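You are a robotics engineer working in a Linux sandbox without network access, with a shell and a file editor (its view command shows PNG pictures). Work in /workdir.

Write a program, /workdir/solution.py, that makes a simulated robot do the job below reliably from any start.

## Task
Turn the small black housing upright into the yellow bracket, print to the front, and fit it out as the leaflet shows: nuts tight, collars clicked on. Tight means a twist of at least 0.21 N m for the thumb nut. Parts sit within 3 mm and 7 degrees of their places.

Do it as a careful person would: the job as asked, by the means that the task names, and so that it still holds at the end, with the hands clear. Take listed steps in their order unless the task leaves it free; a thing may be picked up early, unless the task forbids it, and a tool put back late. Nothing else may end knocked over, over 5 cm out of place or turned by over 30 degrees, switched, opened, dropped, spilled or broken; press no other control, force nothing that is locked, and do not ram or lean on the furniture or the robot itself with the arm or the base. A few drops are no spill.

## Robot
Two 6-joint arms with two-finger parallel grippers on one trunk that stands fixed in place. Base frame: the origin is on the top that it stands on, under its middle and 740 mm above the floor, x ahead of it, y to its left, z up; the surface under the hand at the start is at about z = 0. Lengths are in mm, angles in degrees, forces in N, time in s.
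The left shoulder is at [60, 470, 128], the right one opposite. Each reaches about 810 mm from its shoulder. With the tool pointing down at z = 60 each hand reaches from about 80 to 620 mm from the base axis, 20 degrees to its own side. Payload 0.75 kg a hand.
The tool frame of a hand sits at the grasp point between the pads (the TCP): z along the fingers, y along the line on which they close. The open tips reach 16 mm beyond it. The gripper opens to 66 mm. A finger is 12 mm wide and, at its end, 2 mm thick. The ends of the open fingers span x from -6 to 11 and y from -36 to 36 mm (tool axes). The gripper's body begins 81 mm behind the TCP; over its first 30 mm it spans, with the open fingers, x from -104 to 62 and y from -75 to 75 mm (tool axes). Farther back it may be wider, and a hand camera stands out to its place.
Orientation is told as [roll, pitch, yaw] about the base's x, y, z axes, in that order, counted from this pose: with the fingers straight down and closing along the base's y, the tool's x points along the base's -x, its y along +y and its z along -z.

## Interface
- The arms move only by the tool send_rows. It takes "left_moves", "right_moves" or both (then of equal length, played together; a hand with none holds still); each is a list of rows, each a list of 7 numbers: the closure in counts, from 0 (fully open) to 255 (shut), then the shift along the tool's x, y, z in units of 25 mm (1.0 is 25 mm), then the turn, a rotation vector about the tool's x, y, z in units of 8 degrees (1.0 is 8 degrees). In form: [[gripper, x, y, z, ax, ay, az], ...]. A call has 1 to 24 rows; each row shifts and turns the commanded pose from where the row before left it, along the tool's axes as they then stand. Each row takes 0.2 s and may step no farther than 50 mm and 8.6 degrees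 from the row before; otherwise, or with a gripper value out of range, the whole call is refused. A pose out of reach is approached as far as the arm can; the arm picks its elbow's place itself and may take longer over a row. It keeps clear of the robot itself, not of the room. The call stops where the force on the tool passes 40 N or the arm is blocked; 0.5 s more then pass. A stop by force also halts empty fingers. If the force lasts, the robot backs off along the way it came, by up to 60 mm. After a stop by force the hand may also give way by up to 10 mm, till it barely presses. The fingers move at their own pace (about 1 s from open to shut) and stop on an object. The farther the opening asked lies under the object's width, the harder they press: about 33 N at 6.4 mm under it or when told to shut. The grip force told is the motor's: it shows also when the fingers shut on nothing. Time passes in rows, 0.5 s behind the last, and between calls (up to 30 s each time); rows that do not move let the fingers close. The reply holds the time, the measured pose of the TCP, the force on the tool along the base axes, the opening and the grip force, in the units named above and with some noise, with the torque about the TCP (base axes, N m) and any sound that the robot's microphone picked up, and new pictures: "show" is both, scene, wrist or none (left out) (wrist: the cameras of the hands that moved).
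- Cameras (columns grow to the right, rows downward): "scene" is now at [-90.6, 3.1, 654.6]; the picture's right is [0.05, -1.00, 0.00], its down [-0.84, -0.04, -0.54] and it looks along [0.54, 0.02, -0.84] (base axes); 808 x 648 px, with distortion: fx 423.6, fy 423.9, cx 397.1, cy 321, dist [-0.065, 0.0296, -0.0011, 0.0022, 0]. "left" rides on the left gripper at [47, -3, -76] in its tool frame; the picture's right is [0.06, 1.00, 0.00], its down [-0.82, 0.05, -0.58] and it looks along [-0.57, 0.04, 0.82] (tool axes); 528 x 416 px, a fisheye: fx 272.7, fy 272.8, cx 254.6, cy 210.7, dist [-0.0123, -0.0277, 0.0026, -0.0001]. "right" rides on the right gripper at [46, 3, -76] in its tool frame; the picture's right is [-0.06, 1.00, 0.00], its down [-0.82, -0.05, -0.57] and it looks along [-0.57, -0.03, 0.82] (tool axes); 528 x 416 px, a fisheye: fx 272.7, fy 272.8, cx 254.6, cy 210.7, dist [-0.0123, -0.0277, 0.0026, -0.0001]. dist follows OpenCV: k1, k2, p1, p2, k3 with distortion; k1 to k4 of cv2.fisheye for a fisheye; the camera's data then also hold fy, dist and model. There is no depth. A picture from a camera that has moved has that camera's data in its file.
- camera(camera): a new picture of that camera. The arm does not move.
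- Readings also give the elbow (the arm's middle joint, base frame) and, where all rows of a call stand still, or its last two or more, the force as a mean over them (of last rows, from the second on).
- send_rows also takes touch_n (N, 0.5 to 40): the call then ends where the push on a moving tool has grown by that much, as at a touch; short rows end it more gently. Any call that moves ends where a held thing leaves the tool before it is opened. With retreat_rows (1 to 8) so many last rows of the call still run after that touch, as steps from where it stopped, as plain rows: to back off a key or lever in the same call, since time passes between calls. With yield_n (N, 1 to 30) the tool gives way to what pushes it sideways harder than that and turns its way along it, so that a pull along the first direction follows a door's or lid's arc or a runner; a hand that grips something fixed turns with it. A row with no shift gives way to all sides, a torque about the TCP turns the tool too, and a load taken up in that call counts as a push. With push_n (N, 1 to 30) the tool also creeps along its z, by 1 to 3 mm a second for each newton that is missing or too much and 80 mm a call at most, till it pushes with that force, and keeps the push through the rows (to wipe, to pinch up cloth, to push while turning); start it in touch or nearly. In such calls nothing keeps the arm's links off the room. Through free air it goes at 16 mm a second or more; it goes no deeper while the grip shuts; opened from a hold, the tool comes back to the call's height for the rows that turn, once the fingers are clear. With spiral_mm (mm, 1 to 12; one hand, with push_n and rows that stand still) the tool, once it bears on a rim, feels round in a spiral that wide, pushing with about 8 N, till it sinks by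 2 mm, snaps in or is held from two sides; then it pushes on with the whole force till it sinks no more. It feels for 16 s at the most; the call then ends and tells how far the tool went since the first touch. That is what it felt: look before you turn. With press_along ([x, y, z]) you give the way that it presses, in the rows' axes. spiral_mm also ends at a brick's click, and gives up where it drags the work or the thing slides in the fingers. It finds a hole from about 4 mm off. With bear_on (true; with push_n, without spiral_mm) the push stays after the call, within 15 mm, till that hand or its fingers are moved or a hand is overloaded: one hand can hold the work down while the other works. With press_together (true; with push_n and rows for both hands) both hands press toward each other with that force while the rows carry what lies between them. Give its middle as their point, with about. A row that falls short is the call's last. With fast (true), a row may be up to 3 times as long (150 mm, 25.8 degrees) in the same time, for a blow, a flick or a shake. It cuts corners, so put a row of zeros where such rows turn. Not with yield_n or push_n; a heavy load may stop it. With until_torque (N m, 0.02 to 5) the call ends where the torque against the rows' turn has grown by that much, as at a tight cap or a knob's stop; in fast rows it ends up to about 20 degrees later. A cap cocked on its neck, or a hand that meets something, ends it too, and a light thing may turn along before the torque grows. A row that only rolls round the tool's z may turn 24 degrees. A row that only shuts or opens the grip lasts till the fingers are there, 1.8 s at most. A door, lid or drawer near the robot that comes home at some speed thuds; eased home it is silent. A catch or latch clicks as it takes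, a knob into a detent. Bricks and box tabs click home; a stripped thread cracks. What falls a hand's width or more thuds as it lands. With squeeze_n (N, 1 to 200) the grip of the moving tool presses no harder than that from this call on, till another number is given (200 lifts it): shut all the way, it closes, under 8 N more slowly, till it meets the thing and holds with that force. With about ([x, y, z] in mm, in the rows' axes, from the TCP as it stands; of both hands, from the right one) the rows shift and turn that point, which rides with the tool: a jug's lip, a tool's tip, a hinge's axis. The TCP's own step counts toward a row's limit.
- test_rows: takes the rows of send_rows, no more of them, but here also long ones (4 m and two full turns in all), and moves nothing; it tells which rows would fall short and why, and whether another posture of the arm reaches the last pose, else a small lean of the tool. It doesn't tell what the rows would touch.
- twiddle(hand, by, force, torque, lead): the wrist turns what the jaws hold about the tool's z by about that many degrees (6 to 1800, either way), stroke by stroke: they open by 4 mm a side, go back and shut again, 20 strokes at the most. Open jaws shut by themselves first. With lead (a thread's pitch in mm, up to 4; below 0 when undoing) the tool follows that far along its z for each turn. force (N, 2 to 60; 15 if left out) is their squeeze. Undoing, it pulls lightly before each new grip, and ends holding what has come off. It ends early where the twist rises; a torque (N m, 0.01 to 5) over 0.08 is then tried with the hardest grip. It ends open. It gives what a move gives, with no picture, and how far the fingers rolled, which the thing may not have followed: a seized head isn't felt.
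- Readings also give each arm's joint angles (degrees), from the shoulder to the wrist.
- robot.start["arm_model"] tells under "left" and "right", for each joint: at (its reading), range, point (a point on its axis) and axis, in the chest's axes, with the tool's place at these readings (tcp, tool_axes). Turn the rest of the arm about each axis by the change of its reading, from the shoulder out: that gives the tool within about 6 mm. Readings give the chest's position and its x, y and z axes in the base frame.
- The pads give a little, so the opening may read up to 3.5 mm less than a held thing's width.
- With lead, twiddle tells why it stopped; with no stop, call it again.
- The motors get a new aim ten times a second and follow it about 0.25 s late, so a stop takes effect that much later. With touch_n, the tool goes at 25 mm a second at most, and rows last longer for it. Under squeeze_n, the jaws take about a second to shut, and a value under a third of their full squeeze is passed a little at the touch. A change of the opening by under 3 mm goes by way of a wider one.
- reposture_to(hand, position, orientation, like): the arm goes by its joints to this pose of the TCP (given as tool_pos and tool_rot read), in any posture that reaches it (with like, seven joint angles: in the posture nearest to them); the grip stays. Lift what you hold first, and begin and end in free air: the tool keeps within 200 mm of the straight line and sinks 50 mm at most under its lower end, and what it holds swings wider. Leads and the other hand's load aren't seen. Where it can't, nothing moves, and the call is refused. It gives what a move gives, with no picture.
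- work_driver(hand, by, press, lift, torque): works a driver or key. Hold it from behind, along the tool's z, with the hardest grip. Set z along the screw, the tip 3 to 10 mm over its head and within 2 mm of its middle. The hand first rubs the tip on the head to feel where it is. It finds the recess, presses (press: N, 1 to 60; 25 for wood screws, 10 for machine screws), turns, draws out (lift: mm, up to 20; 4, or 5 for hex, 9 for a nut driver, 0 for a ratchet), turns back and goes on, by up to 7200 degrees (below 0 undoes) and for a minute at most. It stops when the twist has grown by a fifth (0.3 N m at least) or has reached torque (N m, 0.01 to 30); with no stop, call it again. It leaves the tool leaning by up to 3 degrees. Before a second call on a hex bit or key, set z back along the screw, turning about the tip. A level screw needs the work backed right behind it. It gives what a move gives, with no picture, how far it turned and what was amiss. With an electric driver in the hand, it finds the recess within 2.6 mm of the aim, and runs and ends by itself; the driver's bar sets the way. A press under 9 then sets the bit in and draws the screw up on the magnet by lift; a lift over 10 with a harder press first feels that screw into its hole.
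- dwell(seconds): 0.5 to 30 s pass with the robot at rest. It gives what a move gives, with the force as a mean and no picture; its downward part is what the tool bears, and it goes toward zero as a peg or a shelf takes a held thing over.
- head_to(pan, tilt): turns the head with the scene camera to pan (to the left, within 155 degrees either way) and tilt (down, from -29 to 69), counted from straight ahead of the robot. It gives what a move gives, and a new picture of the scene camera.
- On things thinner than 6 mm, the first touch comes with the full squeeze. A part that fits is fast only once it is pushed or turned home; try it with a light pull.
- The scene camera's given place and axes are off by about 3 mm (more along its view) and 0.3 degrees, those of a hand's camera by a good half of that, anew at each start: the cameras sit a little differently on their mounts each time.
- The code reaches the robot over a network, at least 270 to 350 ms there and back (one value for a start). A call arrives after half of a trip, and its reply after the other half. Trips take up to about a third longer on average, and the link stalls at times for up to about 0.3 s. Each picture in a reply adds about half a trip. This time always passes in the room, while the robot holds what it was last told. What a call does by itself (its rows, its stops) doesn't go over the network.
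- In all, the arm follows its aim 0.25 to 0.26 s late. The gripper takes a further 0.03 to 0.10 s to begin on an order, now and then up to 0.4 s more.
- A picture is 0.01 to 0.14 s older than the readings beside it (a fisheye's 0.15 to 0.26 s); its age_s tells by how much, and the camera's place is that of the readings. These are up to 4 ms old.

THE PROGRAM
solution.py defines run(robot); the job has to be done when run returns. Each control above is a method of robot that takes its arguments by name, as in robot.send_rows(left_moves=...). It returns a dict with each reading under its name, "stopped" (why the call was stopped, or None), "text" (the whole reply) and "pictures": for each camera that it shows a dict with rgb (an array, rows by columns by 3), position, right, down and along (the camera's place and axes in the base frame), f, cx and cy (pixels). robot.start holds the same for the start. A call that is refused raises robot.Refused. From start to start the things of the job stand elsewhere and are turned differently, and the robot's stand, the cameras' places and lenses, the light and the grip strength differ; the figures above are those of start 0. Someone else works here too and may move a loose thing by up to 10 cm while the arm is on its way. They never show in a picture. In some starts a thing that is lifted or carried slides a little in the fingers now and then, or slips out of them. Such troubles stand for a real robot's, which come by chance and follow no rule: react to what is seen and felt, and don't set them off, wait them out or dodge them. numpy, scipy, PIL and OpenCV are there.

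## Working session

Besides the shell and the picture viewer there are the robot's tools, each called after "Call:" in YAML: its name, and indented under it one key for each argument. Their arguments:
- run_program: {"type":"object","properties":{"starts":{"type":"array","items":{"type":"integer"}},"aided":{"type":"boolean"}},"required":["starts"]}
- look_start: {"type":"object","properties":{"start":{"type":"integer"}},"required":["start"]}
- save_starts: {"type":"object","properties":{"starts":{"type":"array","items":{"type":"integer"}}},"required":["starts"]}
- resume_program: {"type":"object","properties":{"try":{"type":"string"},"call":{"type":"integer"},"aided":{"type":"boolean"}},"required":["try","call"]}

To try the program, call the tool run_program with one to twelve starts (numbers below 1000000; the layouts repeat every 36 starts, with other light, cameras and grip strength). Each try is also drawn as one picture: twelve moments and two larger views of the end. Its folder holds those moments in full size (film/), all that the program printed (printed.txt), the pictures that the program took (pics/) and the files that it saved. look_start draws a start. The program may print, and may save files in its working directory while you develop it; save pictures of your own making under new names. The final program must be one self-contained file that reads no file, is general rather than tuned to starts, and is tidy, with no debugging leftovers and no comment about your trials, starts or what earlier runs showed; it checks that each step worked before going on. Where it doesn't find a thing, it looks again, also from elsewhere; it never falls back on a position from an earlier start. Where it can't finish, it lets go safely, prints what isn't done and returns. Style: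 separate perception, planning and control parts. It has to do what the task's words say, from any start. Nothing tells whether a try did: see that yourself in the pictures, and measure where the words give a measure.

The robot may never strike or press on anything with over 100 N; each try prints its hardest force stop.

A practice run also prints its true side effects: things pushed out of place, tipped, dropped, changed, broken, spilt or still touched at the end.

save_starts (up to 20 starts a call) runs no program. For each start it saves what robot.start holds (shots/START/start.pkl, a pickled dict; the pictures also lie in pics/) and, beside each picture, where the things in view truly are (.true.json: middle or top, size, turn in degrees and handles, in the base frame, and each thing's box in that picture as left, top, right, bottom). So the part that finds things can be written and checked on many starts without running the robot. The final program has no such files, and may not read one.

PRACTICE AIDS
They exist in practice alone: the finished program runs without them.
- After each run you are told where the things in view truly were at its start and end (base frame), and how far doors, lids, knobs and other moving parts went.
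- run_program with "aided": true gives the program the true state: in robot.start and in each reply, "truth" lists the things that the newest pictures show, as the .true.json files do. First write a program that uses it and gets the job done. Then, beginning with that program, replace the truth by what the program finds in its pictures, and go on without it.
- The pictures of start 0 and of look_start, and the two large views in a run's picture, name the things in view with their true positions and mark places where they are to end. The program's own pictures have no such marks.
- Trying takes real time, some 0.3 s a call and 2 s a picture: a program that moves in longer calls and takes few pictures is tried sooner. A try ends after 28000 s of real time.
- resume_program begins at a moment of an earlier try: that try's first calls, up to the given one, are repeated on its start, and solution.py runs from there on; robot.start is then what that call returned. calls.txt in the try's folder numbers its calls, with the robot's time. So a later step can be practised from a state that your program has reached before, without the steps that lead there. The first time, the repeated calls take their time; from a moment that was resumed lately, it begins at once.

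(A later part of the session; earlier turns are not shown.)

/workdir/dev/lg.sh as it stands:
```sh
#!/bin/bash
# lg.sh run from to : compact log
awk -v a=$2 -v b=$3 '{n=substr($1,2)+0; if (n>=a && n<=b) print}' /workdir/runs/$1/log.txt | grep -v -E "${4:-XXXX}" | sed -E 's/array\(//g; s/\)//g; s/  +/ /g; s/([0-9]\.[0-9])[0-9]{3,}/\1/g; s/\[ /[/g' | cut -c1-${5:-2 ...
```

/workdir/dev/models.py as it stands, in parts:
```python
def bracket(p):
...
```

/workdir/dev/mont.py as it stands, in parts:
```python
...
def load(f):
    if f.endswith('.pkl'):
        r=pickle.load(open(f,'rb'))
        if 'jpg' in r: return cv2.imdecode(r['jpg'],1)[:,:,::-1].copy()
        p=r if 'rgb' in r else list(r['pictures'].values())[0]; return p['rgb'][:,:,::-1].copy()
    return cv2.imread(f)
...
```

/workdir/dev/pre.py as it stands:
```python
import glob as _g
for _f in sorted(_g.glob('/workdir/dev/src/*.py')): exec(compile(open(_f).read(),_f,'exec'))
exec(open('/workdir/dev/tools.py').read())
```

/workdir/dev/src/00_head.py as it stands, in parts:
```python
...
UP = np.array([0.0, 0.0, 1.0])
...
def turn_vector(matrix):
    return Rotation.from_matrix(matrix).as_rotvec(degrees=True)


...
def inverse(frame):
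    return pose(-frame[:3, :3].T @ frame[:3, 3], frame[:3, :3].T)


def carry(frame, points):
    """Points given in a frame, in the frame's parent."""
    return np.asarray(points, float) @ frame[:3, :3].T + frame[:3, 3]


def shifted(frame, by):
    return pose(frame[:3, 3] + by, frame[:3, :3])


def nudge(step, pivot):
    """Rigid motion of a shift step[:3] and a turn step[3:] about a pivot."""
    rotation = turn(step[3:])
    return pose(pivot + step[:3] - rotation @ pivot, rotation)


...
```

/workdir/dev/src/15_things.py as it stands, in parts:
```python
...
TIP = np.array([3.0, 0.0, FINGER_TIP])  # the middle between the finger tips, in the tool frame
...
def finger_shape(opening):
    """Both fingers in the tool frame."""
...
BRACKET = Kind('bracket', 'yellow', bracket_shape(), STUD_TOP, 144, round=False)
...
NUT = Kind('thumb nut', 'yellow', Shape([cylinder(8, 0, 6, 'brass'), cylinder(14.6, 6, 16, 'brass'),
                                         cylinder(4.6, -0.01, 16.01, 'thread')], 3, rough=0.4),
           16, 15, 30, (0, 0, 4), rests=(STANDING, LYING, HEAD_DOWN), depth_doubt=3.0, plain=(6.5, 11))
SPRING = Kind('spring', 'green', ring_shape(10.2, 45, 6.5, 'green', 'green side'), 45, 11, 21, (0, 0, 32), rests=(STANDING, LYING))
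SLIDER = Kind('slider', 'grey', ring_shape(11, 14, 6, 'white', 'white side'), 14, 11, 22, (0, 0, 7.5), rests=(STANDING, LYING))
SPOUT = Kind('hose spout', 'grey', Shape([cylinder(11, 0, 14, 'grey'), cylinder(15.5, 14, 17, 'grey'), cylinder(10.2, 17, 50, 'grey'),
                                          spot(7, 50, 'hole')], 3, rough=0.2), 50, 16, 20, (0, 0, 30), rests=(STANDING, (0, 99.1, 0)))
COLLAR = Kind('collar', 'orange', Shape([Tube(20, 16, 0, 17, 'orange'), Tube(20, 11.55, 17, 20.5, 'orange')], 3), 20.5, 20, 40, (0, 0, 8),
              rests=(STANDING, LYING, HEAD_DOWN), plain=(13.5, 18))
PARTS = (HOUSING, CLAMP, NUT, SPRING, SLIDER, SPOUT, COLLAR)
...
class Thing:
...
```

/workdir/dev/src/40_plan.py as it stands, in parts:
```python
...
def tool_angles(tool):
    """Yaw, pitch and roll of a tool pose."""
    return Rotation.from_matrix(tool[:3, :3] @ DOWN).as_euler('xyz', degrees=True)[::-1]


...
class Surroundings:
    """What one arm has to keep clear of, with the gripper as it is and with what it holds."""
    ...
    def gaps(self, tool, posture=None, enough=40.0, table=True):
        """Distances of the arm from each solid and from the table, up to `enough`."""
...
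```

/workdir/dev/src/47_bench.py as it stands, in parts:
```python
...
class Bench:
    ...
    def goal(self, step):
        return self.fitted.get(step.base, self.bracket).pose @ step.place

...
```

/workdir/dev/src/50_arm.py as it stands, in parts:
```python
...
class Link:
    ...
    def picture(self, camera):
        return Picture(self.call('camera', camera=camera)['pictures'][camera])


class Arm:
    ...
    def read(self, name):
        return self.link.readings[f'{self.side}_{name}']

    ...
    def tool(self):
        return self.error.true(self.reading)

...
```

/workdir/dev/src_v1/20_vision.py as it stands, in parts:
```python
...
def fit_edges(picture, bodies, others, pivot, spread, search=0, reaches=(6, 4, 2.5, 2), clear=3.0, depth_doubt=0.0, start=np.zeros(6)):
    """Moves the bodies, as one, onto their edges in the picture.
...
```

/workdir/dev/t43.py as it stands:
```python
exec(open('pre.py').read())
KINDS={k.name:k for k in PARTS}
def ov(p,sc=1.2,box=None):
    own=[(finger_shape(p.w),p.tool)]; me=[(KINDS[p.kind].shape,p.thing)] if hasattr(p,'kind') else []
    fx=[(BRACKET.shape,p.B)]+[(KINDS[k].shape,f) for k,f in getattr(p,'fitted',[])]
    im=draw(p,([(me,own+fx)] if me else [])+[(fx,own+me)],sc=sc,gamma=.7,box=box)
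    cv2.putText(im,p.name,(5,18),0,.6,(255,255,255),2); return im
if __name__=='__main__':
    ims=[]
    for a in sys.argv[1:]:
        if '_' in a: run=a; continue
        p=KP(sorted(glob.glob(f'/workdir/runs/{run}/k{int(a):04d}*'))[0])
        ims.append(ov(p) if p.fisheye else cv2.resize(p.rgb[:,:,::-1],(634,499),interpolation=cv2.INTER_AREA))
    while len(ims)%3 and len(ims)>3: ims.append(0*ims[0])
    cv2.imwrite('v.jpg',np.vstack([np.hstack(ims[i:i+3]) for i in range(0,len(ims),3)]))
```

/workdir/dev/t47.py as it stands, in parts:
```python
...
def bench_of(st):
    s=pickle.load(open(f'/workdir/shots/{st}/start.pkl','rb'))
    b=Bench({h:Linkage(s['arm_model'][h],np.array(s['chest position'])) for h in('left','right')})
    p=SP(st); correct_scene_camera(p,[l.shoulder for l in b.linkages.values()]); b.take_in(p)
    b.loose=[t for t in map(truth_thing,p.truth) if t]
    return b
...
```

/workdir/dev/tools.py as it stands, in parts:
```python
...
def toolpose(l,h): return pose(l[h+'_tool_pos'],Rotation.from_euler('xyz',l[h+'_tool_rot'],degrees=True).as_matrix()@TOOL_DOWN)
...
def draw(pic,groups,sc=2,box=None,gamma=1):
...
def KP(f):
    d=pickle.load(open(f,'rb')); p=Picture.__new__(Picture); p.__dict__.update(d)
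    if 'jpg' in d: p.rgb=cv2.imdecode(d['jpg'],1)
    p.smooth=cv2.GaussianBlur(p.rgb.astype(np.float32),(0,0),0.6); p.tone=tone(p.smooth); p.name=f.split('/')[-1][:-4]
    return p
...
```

View /workdir/dev/v.jpg

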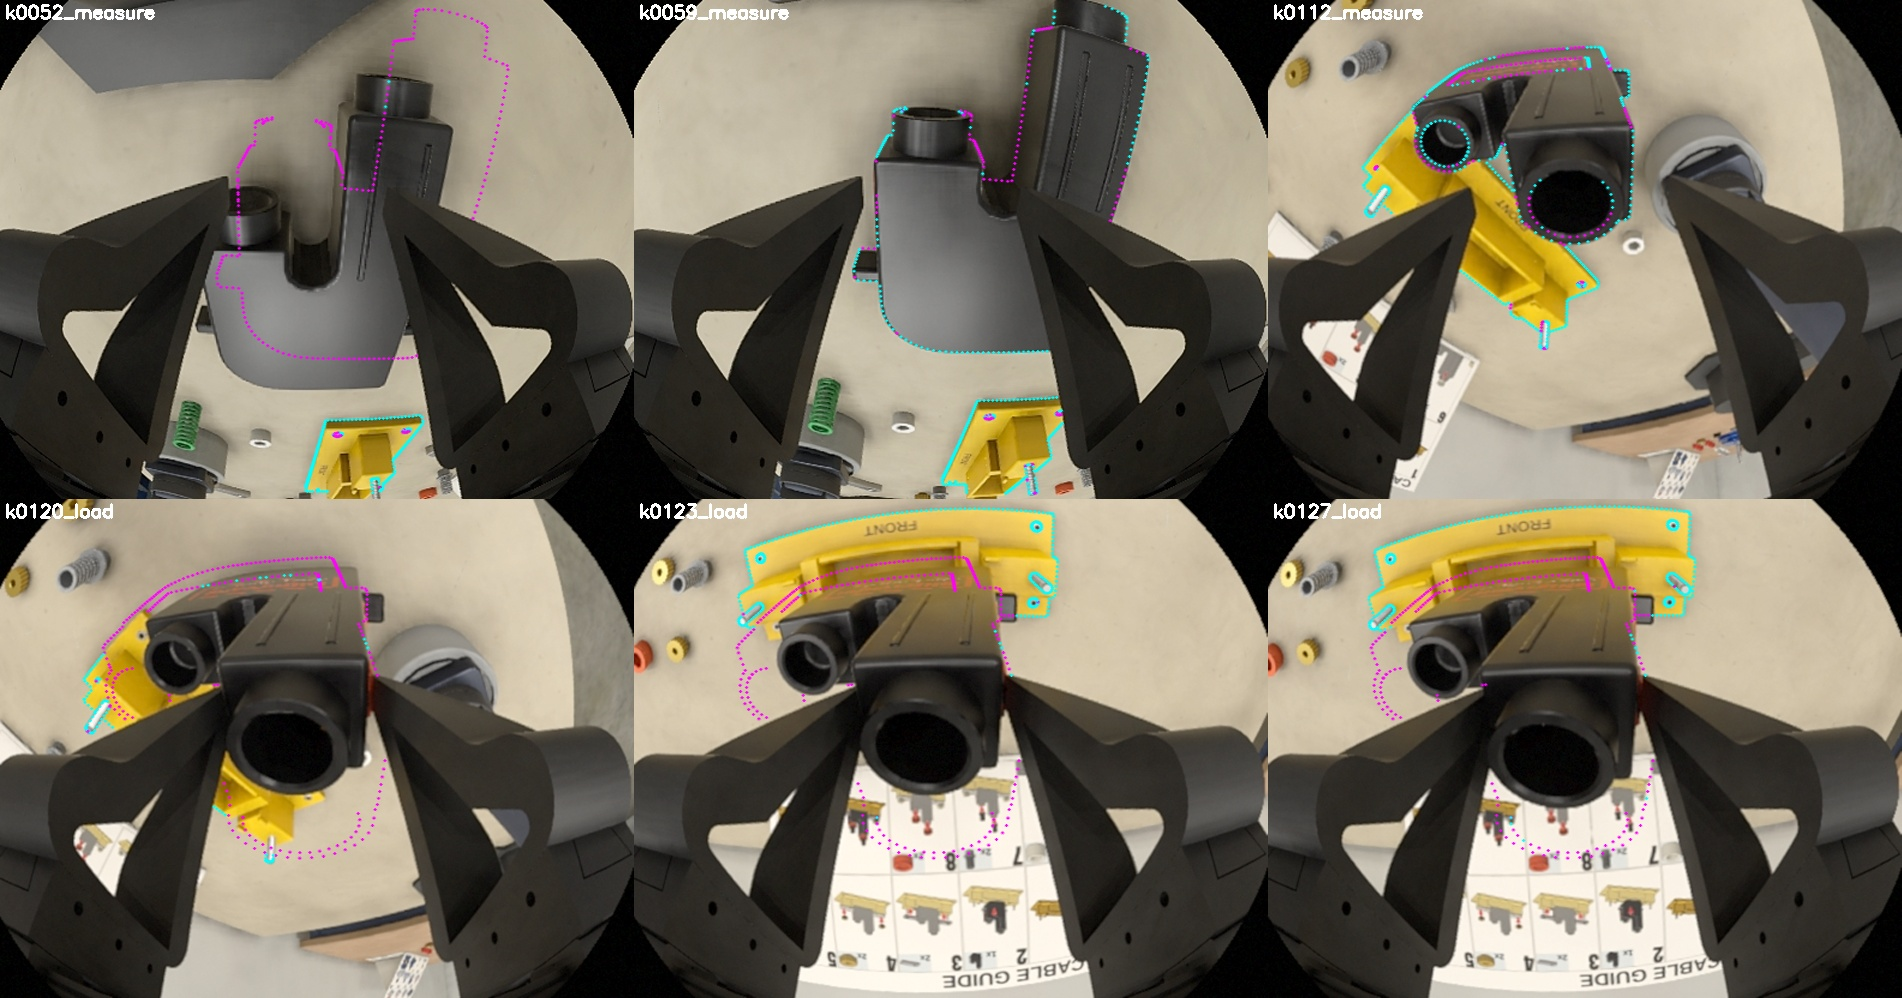

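```bash
cd /workdir/dev; cat > t78.py <<'E'
exec(open('pre.py').read())
def log(*a): pass
KINDS={k.name:k for k in PARTS}
p=KP(glob.glob(f'/workdir/runs/{sys.argv[1]}*')[0]); kind=KINDS[p.kind]; picture=p; in_hand=p.gripped
others=[(finger_shape(p.w),p.tool),(BRACKET.shape,p.B)]
axes = np.kron(np.eye(2), picture.tool[:3, :3])
snug, turned = (axes @ np.diag(spread) ** 2 @ axes.T for spread in ([0.8, 0.3, 0.7, 0.5, 1.5, 0.5], [2, 0.4, 3, 0.7, 6, 0.7]))
slid = snug + np.diag([0, 0, 2.5, 0, 0, 0]) ** 2
best=(0,)
for doubt,angles,slides in((slid,(0,),np.arange(3,44,4)),(turned,(0,-11,11),np.arange(0,41,8))):
  for angle in angles:
    out=[]
    for slide in slides:
        start = shifted(picture.tool @ nudge(np.r_[0, 0, 0, 0, angle, 0], TIP / 2) @ in_hand, -slide * UP)
        fit = fit_edges(picture, [(kind.shape, start)], others, carry(picture.tool, TIP / 2), doubt,search=12 if doubt is turned else 5, depth_doubt=kind.depth_doubt)
        out.append(round(fit.score,2))
        if fit.score>best[0]: best=(fit.score,fit.motion@start,slide,angle,fit.step)
    print(angle,out)
print(best[2:])
wide=axes @ np.diag([4,1.5,6,2,6,2]) ** 2 @ axes.T
ims=[draw(p,[([(kind.shape,best[1])],others)],1.6)]
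b2=(0,)
for slide in np.arange(8,41,6):
  for angle in (0,-8,8):
    start = shifted(picture.tool @ nudge(np.r_[0, 0, 0, 0, angle, 0], TIP / 2) @ in_hand, -slide * UP)
    fit = fit_edges(picture, [(kind.shape, start)], others, carry(picture.tool, TIP / 2), wide,search=20, depth_doubt=kind.depth_doubt)
    if fit.score>b2[0]: b2=(fit.score,fit.motion@start)
ih=inverse(p.tool)@b2[1]; print(b2[0],carry(ih,kind.grip)-carry(in_hand,kind.grip),turn_vector(ih[:3,:3]@in_hand[:3,:3].T))
ims.append(draw(p,[([(kind.shape,b2[1])],others)],1.6))
cv2.imwrite('v.jpg',np.hstack(ims))
E
python3 t78.py 035_start107/k0120
```

```text
0 [0.09, 0.1, 0.1, 0.08, 0.11, 0.11, 0.1, 0.1, 0.06, 0.08, 0.07]
0 [0.13, 0.14, 0.14, 0.18, 0.31, 0.24]
-11 [0.14, 0.15, 0.17, 0.16, 0.25, 0.19]
11 [0.05, 0.05, 0.07, 0.11, 0.14, 0.05]
(np.int64(32), 0, array([ 0.01,  0.7 ,  0.72,  5.15, -2.26,  0.48]))
0.5157107776073581 [ 2.67  3.02 17.76] [-6.38 -4.71  0.37]
```

View /workdir/dev/v.jpg

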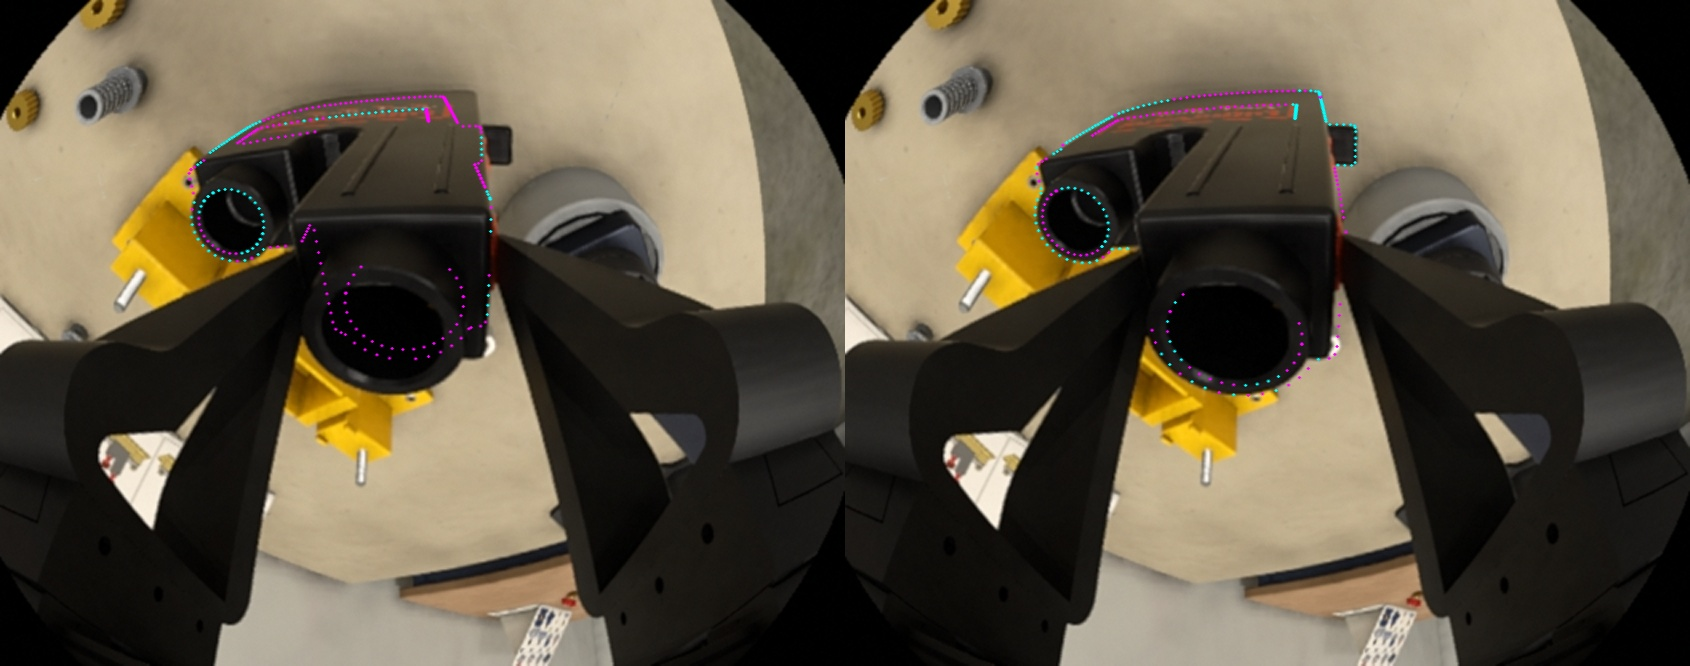

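```bash
cd /workdir/dev; grep -E 'TASK fit the (left thumb|tall collar)|TASK tighten the left|END' ../runs/035_start123/log.txt; a=$(grep -m1 'TASK fit the left thumb' ../runs/035_start123/log.txt | sed -E 's/\[([0-9]+)\].*/\1/'); b=$(grep -m1 'TASK tighten the left' ../runs/035_start123/log.txt | sed -E 's/\[([0-9]+)\].*/\1/'); ./lg.sh 035_start123 $a $b 'patch|localise|feel' 250 | sed -E 's/SURVEY .*(mb nut\[[^]]*\]L?).*/SURVEY \1/' | cut -c1-150; a=$(grep -m1 'TASK fit the tall collar' ../runs/035_start123/log.txt | sed -E 's/\[([0-9]+)\].*/\1/');  ./lg.sh 035_start123 $a 900 'patch|localise|feel|lower|silh|edges' 200
```

```text
[268] TASK fit the left thumb nut t 559.6 cpu 110
[426] TASK tighten the left thumb nut t 927.2 cpu 186
[729] TASK fit the tall collar t 1512.6 cpu 246
[842] END cpu 282
[268] in place 0.68 53 [0.1 -0.4 0. 0.1 -0. 0. ]
[268] TASK fit the left thumb nut t 559.6 cpu 110
[270] SURVEY mb nut[101. -219.]
[270] PLAN left thumb nut [100.6 -218.8 0. ] [('right', [75., 0., 0.], [130., 0., 0.], 4, ('left', [-75., -12., 0.], [254.1, 154.5, 80.1], 7]
[273] silhouettes [0.9]
[273] edges 1 0.89 0.89 56 [0.2 -0. 0.1 0. -0. 0. ]
[273] measure thumb nut [0.2 -0. 0.1 0. -0. 0. ]
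[274] lower 12 [0.1 0.2 -0.8] [0.2 0.1 -0.2]
[275] lower 4 [-0.9 -0.3 0.2] [0.2 0.1 -0.2]
[276] lower 0 [-1.4 -0.1 0.2] [-0.3 -0.2 0.2]
[278] closed 27.8 [2. 0.4 0.4 -0.2 -0.5 0.4]
[279] TROUBLE fit the left thumb nut the thumb nut has slipped out of the fingers
[280] ! stopped in row 2 (right hand: the held thing left the tool; the commanded pose is now the measured one
[284] SURVEY mb nut[97. -218.]
[284] PLAN left thumb nut [97.2 -218.4 0. ] [('right', [75., 0., 0.], [130., 0., 0.], 4, ('left', [-75., -12., 0.], [254.1, 154.5, 80.1], 7]
[287] silhouettes [0.9, 0.89, 0.8, 0.95]
[287] edges 1 0.95 0.95 58 [-0.7 -0.7 -0.1 -0. 0. 0. ]
[287] edges 1 0.95 0.95 58 [0.6 0.5 0.2 -0. 0. 0. ]
[287] edges 0 0.5 0.5 109 [-0. 0.1 -0. -0. 0. -3.3]
[287] edges -1 0.58 0.58 80 [-0.4 -0.3 0.3 0. -0. -0. ]
[287] measure thumb nut [0.6 0.5 0.2 -0. 0. 0. ]
[288] lower 12 [0.3 -1.1 -0.1] [0.1 -0.1 -0.5]
[289] lower 4 [0.9 0. -0.1] [0.1 0. -0.2]
[290] lower 0 [-0.5 0. 0.4] [0.1 0. -0. ]
[292] closed 28.1 [0.9 -0.2 -0.3 0.1 0.1 -0.3]
[294] ! stopped in row 15 (right hand: the held thing left the tool; the commanded pose is now the measured one
[294] TROUBLE fit the left thumb nut the thumb nut has slipped out of the fingers
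[299] SURVEY mb nut[108. -61.]
[299] PLAN left thumb nut [108.2 -61.2 0. ] [('left', [-75., -12., 0.], [254.1, 154.5, 80.1], 7]
[303] silhouettes [0.89, 0.89, 0.9, 0.94]
[303] edges 1 0.83 -4.18 60 [0.1 0.2 -0.1 -0. 0. 0. ]
[303] edges 1 0.83 -4.18 60 [0.1 0.2 -0.1 -0. 0. 0. ]
[303] edges 0 0.57 0.57 110 [-1. 1.3 -0.5 -0.1 -0. 1.1]
[303] edges -1 0.75 0.75 87 [-0.8 0.7 -0.1 -0.1 0. 0. ]
[303] measure thumb nut [0.6 -0.7 15.9 0. -180. 0.1]
[303] PLAN left thumb nut [108.8 -61.9 15.9] [('right', [-150., -40., -180.], [94. , 93.1, 14.6], 14, ('left', [180., 40., 0.], [90., 100., 0.], 17]
[308] silhouettes [0.19, 0.18, 0.28, 0.19]
[308] edges -1 0.83 0.83 64 [1.7 0.6 0.2 0.1 0. -0. ]
[308] measure thumb nut [1.7 0.5 0.2 0.1 0. -0. ]
[309] lower 12 [0.9 1.2 1.7] [0.1 0. -0. ]
[310] lower 4 [-0.2 -1.1 0.1] [-0. 0.1 0.1]
[311] lower 0 [-0.9 -0.9 -1.5] [0.2 0.3 0.2]
[312] lower 0 [-0. 0.5 -0.9] [0.5 -0.1 0.6]
[314] closed 28.2 [-0. -0.9 0.8 0.7 -0.3 0.1]
[319] load 0.56 [0.9 -0.1 0.4] [0. -0.4 0. ]
[320] lower 14 [-0.8 -0.5 -1.2] [-0.3 0.1 -0.1]
[321] lower 6 [-0.1 0.3 -0.4] [-0.1 0. 0.1]
[323] down [-0.5 1.8 -1.6 0.4 0.2 -0.1] [0.0, -0.7, 6.5]
[326] PLAN left thumb nut [93.5 94.8 14.6] [('left', [0., -48., 0.], [290., 320., 0.], 15, ('left', [-30., 12., 0.], [254.1, 154.5, 80.1], 7]
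[332] silhouettes [0.7, 0.5, 0.7, 0.52]
[332] edges 0 0.83 0.83 54 [-0.5 1. 0.2 -0.1 -0.1 0.3]
[332] edges 0 0.73 0.73 50 [-0.5 -0.5 -0. -0.1 -0. 0.8]
[332] measure thumb nut [-2. 0.9 0.2 -0.1 -0.1 -1.2]
[333] lower 12 [0.2 -2. 0.4] [0.6 0.2 0.1]
[334] lower 4 [-0.2 -0.4 2.6] [-0.1 0.7 -0.4]
[335] lower 0 [-0.6 -0.6 6.2] [-0.2 0.4 -0.4]
[336] ! stopped in row 2 (left hand: the force on the tool passed its limit at 40 N (the readings are from after the stop; the commanded pose is now t
[336] lower 0 [-0.1 -0.1 6.8] [0.2 0.6 -0.7]
[337] lower 12 [0.2 0.4 -1.9] [-0.2 -0.3 0.1]
[338] lower 4 [-0.1 -0.6 2.7] [0.2 0.2 -0.3]
[339] lower 0 [-0.5 -0.7 6.4] [0.1 0.6 -0.4]
[340] ! stopped in row 2 (left hand: the force on the tool passed its limit at 41 N (the readings are from after the stop; the commanded pose is now t
[340] lower 0 [-0.1 -0.5 6.8] [0.4 0.8 -0.5]
[341] lower 12 [-1.3 -0.5 -2.5] [-0.5 -0.1 0. ]
[342] lower 4 [-0.8 -1. 2.9] [-0.2 0.3 -0.2]
[343] lower 0 [-1.4 -1.3 6.5] [-0.2 0.8 -0.4]
[344] ! stopped in row 2 (left hand: the force on the tool passed its limit at 40 N (the readings are from after the stop; the commanded pose is now t
[344] lower 0 [-0.9 -0.8 7.2] [0.2 0.8 -0.4]
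[345] closed 52.5 [0.6 0.7 -7.2 1. 0.1 0.1]
[345] TROUBLE fit the left thumb nut the fingers did not get hold of the thumb nut
[350] SURVEY mb nut[89. 103.]L
[350] PLAN left thumb nut [92.8 95.6 14.8] [('left', [180., 40., 0.], [30., 200., 0.], 16, ('left', [-90., 12., 0.], [254.1, 154.5, 80.1], 7]
[353] silhouettes [0.94, 0.81, 0.94, 0.75]
[353] edges 0 0.8 0.8 63 [0. 0. 0.5 0. 0. 0.6]
[353] edges 1 0.37 0.37 70 [0.2 0.2 -0. -0. -0. -0. ]
[353] edges 0 0.49 0.49 86 [-0.3 0.2 0.2 0. 0. 0.4]
[353] measure thumb nut [-1.3 -0. 0.5 0. 0. -0.9]
[354] lower 12 [0.1 1.8 -2.2] [-0.3 0.1 0.7]
[355] lower 4 [-1.5 0.5 2.2] [0. -0. -0.3]
[356] lower 0 [-2.3 -1.6 5.7] [0.3 -0.6 -0.2]
[357] ! stopped in row 2 (left hand: the force on the tool passed its limit at 40 N (the readings are from after the stop; the commanded pose is now t
[357] lower 0 [-1.7 -1. 6.2] [-0. -0.9 -0.8]
[358] lower 12 [-0.6 -0.4 -2.3] [0.4 0.3 -0. ]
[359] lower 4 [-0.3 -0.7 1.9] [0.5 -0.4 -0.4]
[360] lower 0 [-1.1 -0.9 6. ] [-0.2 -1. -0.1]
[361] lower 0 [-1.3 -1. 5.8] [-0.4 -0.5 -0. ]
[362] lower 12 [-0.5 -1. -6. ] [0.4 0.3 0.2]
[363] lower 4 [-0.7 -0.9 1.5] [0.2 -0.2 -0.4]
[364] lower 0 [-1. -1.1 5.6] [0. -0.6 -0.4]
[365] ! stopped in row 2 (left hand: the force on the tool passed its limit at 43 N (the readings are from after the stop; the commanded pose is now t
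[365] lower 0 [-0.5 -0.6 6.3] [-0.3 -0.8 -0.5]
[366] closed 48.5 [0.7 0.3 -5.8 0.7 0.3 0. ]
[366] TROUBLE fit the left thumb nut the fingers did not get hold of the thumb nut
[370] SURVEY mb nut[101. 109.]L
[370] PLAN left thumb nut [104.3 101.3 15.3] [('left', [0., -48., 0.], [290., 320., 0.], 34, ('left', [-30., 12., 0.], [254.1, 154.5, 80.1], 7]
[374] silhouettes [0.67, 0.49, 0.68, 0.52]
[374] edges 0 0.64 0.64 56 [-0.4 -0.8 0. -0. -0. 0.5]
[374] edges 0 0.68 0.68 54 [-0.4 -0.9 0.1 -0. -0. 0.5]
[374] measure thumb nut [-2.1 0.3 -0.6 -11. 27.9 -3.3]
[374] PLAN left thumb nut [102.2 101.6 14.7] [('left', [180., 40., 0.], [30., 200., 0.], 26, ('left', [-90., 12., 0.], [254.1, 154.5, 80.1], 7]
[378] silhouettes [0.97, 0.81, 0.96, 0.75]
[378] edges 0 0.85 0.85 63 [0. 0.2 0.5 0.1 0. 0.5]
[378] edges 0 0.5 0.5 91 [-0.3 0.6 0. -0. -0. -0.2]
[378] measure thumb nut [1.9 -0.8 0.5 0.1 0. 5. ]
[379] lower 12 [0.7 -0.2 -0.2] [-0.2 0.3 -0.2]
[380] lower 4 [-0.4 -1.9 1.1] [0.3 -0.4 -0.1]
[381] lower 0 [-0.1 -0.6 -0.1] [-0.1 -0.2 0.1]
[383] closed 28.2 [-0.2 0.3 0.1 -0.1 0.3 -0.1]
[387] load 0.6 [-0.2 0.1 -0.1] [-0. 0.3 0. ]
[388] lower 14 [-0.8 -0. 0.5] [0. -0.1 0.1]
[389] lower 6 [-0.2 -0.2 -0. ] [0.2 -0.1 -0.1]
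[390] down [-0.1 -0. 0.6 -0. 0.1 0.2] [-0.5, -1.5, 3.2]
[393] PLAN left thumb nut [29.9 200. 0. ] [('left', [150., 12., 0.], [254.1, 154.5, 80.1], 7]
[396] silhouettes [0.88, 0.88, 0.73, 0.88]
[396] edges 1 0.94 0.94 48 [0.1 0.8 0.2 -0. 0. 0. ]
[396] edges 1 0.95 0.95 55 [0.2 0.6 0.2 -0. -0. -0. ]
[396] edges -1 0.66 0.66 67 [-0.1 -1.1 0.2 -0. 0. -0. ]
[396] measure thumb nut [1.6 -0.8 0.2 -0. -0. -120. ]
[396] PLAN left thumb nut [31.5 199.2 0.2] [('left', [-90., 12., 0.], [254.1, 154.5, 80.1], 7]
[399] silhouettes [0.89, 0.88, 0.7, 0.89]
[399] edges 1 0.91 0.91 55 [0.4 -0.1 0.2 -0. -0. -0. ]
[399] edges 1 0.91 0.91 54 [0.3 -0.1 0.2 -0. -0. -0. ]
[399] edges -1 0.61 0.61 66 [0.2 -0.6 0.2 -0. 0. 0. ]
[399] measure thumb nut [0.4 -0.1 0.2 -0. -0. -0. ]
[400] lower 12 [0.9 1.2 -0.3] [-0.4 0.2 0.4]
[401] lower 4 [0.1 0.2 -0.5] [-0. 0. -0.1]
[402] lower 0 [1. 0.4 -0.2] [0.2 0. -0.1]
[404] closed 28.4 [-1. -0.5 0.3 -0. -0.2 -0.1]
[409] load 0.78 [-0.4 0.1 -0.1] [0. -0.8 0. ]
[410] lower 27.5 [-1.8 1.1 -1.1] [-0.4 -0.1 0.2]
[411] lower 21.5 [-1.3 0.6 -1.1] [-0.5 -0.1 0.1]
[413] load 0.71 [0. 0.2 -0.1] [-0. 0.4 0. ]
[414] lower 16.5 [0.4 0.3 -1.8] [-0. -0.1 0.1]
[415] lower 12.5 [0.3 -0.2 -0.7] [0. -0. -0.1]
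[416] lower 7.7 [-0.1 -0.5 0.3] [0.1 0.1 -0.2]
[417] lower 2.5 [-0.2 -0.5 -1. ] [0. 0.1 -0.1]
[418] lower -2.0 [-0.2 0.3 0.9] [-0.2 0.2 -0.1]
[421] load 0.78 [-0.3 0.2 -0.1] [0. -0.3 0. ]
[421] home True [0. 0.4 -0.7 0.4 -0.2 0.1]
[426] in place 0.74 54 [0.1 -0.6 0. -0.1 -0.1 -0. ]
[426] confirm left thumb nut True
[426] TASK tighten the left thumb nut t 927.2 cpu 186
[426] strokes left 48.0 [84. 7. -0.7]
[729] in place 0.66 55 [0.1 2.3 0.5 0.4 0.2 -0. ]
[729] confirm short collar True
[729] TASK fit the tall collar t 1512.6 cpu 246
[731] SURVEY collar[436. -295.] [516.6 83. ]
[731] PLAN tall collar [435.9 -295.5 0. ] [('right', [60., 32., 0.], [253.1, 79.6, 174. ], 19]
[734] measure collar [-0.4 0.5 0.8 0. -0. -0. ]
[739] closed 38.9 [0. 1.3 1.9 0.6 0. 0. ]
[741] ! right hand out of reach, approached as far as the arm can: row 7 (row 7: joint 5 at its end (1 is at the shoulder; short by 13.0 mm and 0.0 degrees
[744] load 0.72 [0.3 0. -0.4] [-0. 0.1 -0. ]
[747] down [-0.9 -0.4 1.4 -0.3 0.1 -0.1] [-2.6, -1.6, 0.2]
[750] TROUBLE fit the tall collar the arm was stopped on its way
[754] SURVEY collar[428. -300.] [516.6 83. ]
[754] PLAN tall collar [427.7 -300.3 0.2] [('right', [15., 32., 0.], [253.1, 79.6, 174. ], 22]
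[757] measure collar [1.3 0.3 1.1 -0. -0. -0. ]
[765] closed 39.0 [0.6 0.2 3.5 0.6 -1.4 -0.2]
[767] ! right hand out of reach, approached as far as the arm can: row 7 (row 7: joint 5 at its end (1 is at the shoulder; short by 25.0 mm and 0.0 degrees
[770] load 0.75 [0.1 -0. -0.3] [-0. 0.3 -0. ]
[774] down [2. 3.1 1.9 0.7 -2.4 0. ] [0.0, -0.6, 3.2]
[777] TROUBLE fit the tall collar the arm was stopped on its way
[781] SURVEY collar[431. -297.] [516.6 83. ]
[781] PLAN tall collar [430.4 -296.8 0.3] [('right', [45., 0., 0.], [130., 0., 0.], 4, ('left', [-75., 0., 0.], [253.1, 79.6, 174. ], 6]
[784] measure collar [2.1 0.7 0.4 -0. -0.2 0. ]
[789] closed 38.7 [-0.8 0.6 2. -0. 0.2 -0.2]
[794] load 0.62 [0.4 0.1 -0. ] [0.2 -1.7 0. ]
[797] down [-0.8 -1.8 -1.3 -0.2 0.2 -0. ] [-1.2, -2.4, 3.5]
[800] PLAN tall collar [129.2 -1.8 0. ] [('left', [-105., 0., 0.], [253.1, 79.6, 174. ], 6]
[805] measure collar [-1.8 -0.2 0.5 -0.1 -0.1 -0. ]
[814] closed 38.6 [0.7 -2. 2.3 -1.5 -0.3 -0.2]
[818] load 0.62 [0.2 0.1 0.1] [-0.4 -1.2 -0. ]
[818] seat 0.7 23 [0.4 0.4 -0. 0. 0. 0. ]
[822] load 0.64 [0.4 0.1 0.1] [-0.2 -2.1 0. ]
[822] seat 0.5 27 [-0.4 0.5 -0. -0. 0. -0. ]
[833] ! heard: snap
[839] in place 0.45 42 [0.4 -0. -0.2 0.2 -0. -0. ]
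[839] confirm tall collar True
[842] END cpu 282
```

```bash
cd /workdir/dev; cat > t79.py <<'E'
exec(open('t47.py').read().split("if __name__")[0])
b=bench_of(15); b.loose=[t for t in b.loose if t.kind in(SPRING,SLIDER,SPOUT,COLLAR)]
for s in b.steps[:4]: b.fitted[s.name]=Thing(s.kind,b.goal(s))
C=pickle.load(open('/workdir/runs/035_start123/calls.pkl','rb'))['calls']
for kk,rng in((332,(334,335,336)),(353,(355,356,357)),(378,(380,381))):
  p=KP(f'/workdir/runs/035_start123/k0{kk}_measure.pkl'); err=p.tool@inverse(p.reading)
  for n in rng:
    k,name,a,r=C[n-1]
    T=err@toolpose(r,'left'); names={'robot':b.fixtures[0],'bracket':b.bracket.body,**{k:t.body for k,t in b.fitted.items()},**{t.kind.name:t.body for t in b.loose},'nut':(NUT.shape,p.thing)}
    S=Surroundings(b.linkages['left'],[b.bracket.body],50); h=carry(T,S.spheres[:,:3])[:,2]-S.spheres[:,3]; i=np.argmin(h); j=np.argmin(h+1000*(S.spheres[:,3]<2))
    S2=lambda body:Surroundings(b.linkages['left'],[body],r['left_width'])
    print(k,T[:3,3].round(),tool_angles(T).round(),r['left_force'],r['left_torque'],'low',h[i].round(1),S.spheres[i,:3],h[j].round(1),S.spheres[j,:3],{k[:8]:round(float(c),1) for k,body in names.items() if (c:=S2(body).gaps(T,table=False)[:-1].min())<25})
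E
python3 t79.py; python3 t43.py 035_start123 332 353 378
```

```text
334 [ 79. 110.  28.] [ 94.  36. -38.] [-3.4, 2.9, 9.6] [0.02, 0.08, -0.01] low 3.6 [-2. 27. 15.] 10.4 [-92.  11. -93.] {'nut': 7.6}
335 [ 79. 110.  27.] [ 95.  36. -38.] [-1.7, 12.9, 19.8] [-0.03, 0.24, -0.22] low 3.2 [-2. 27. 15.] 10.6 [-92.  11. -93.] {'nut': 7.6}
336 [ 79. 110.  28.] [ 95.  37. -38.] [0.0, 5.6, 6.6] [0.06, 0.19, -0.16] low 3.7 [-2. 27. 15.] 10.3 [-92.  11. -93.] {'nut': 7.4}
355 [ 79. 108.  31.] [-94. -42.  42.] [-2.6, 7.1, 9.1] [0.1, 0.13, -0.06] low 3.5 [  8. -27.  15.] 12.4 [ 20. -55. -45.] {'nut': 8.4}
356 [ 78. 106.  30.] [-95. -42.  42.] [-5.5, 16.2, 19.9] [0.28, 0.38, -0.26] low 3.1 [  8. -27.  15.] 11.6 [ 20. -55. -45.] {'nut': 9.7}
357 [ 79. 106.  31.] [-95. -43.  42.] [1.1, 2.0, 5.8] [-0.03, 0.09, -0.04] low 3.7 [  8. -27.  15.] 11.8 [ 20. -55. -45.] {'nut': 9.7}
380 [ 97. 114.  30.] [-65. -50.  -0.] [0.2, -1.0, 2.3] [0.06, 0.11, -0.02] low 14.2 [ 8. 27. 15.] 24.9 [ 47.   0. -76.] {'spring': 15.3, 'nut': 10.6}
381 [ 97. 115.  25.] [-65. -50.   1.] [0.9, -0.9, 1.7] [0.08, 0.09, -0.04] low 9.0 [  8. -27.  15.] 20.1 [ 47.   0. -76.] {'spring': 14.3, 'nut': 11.5}
```

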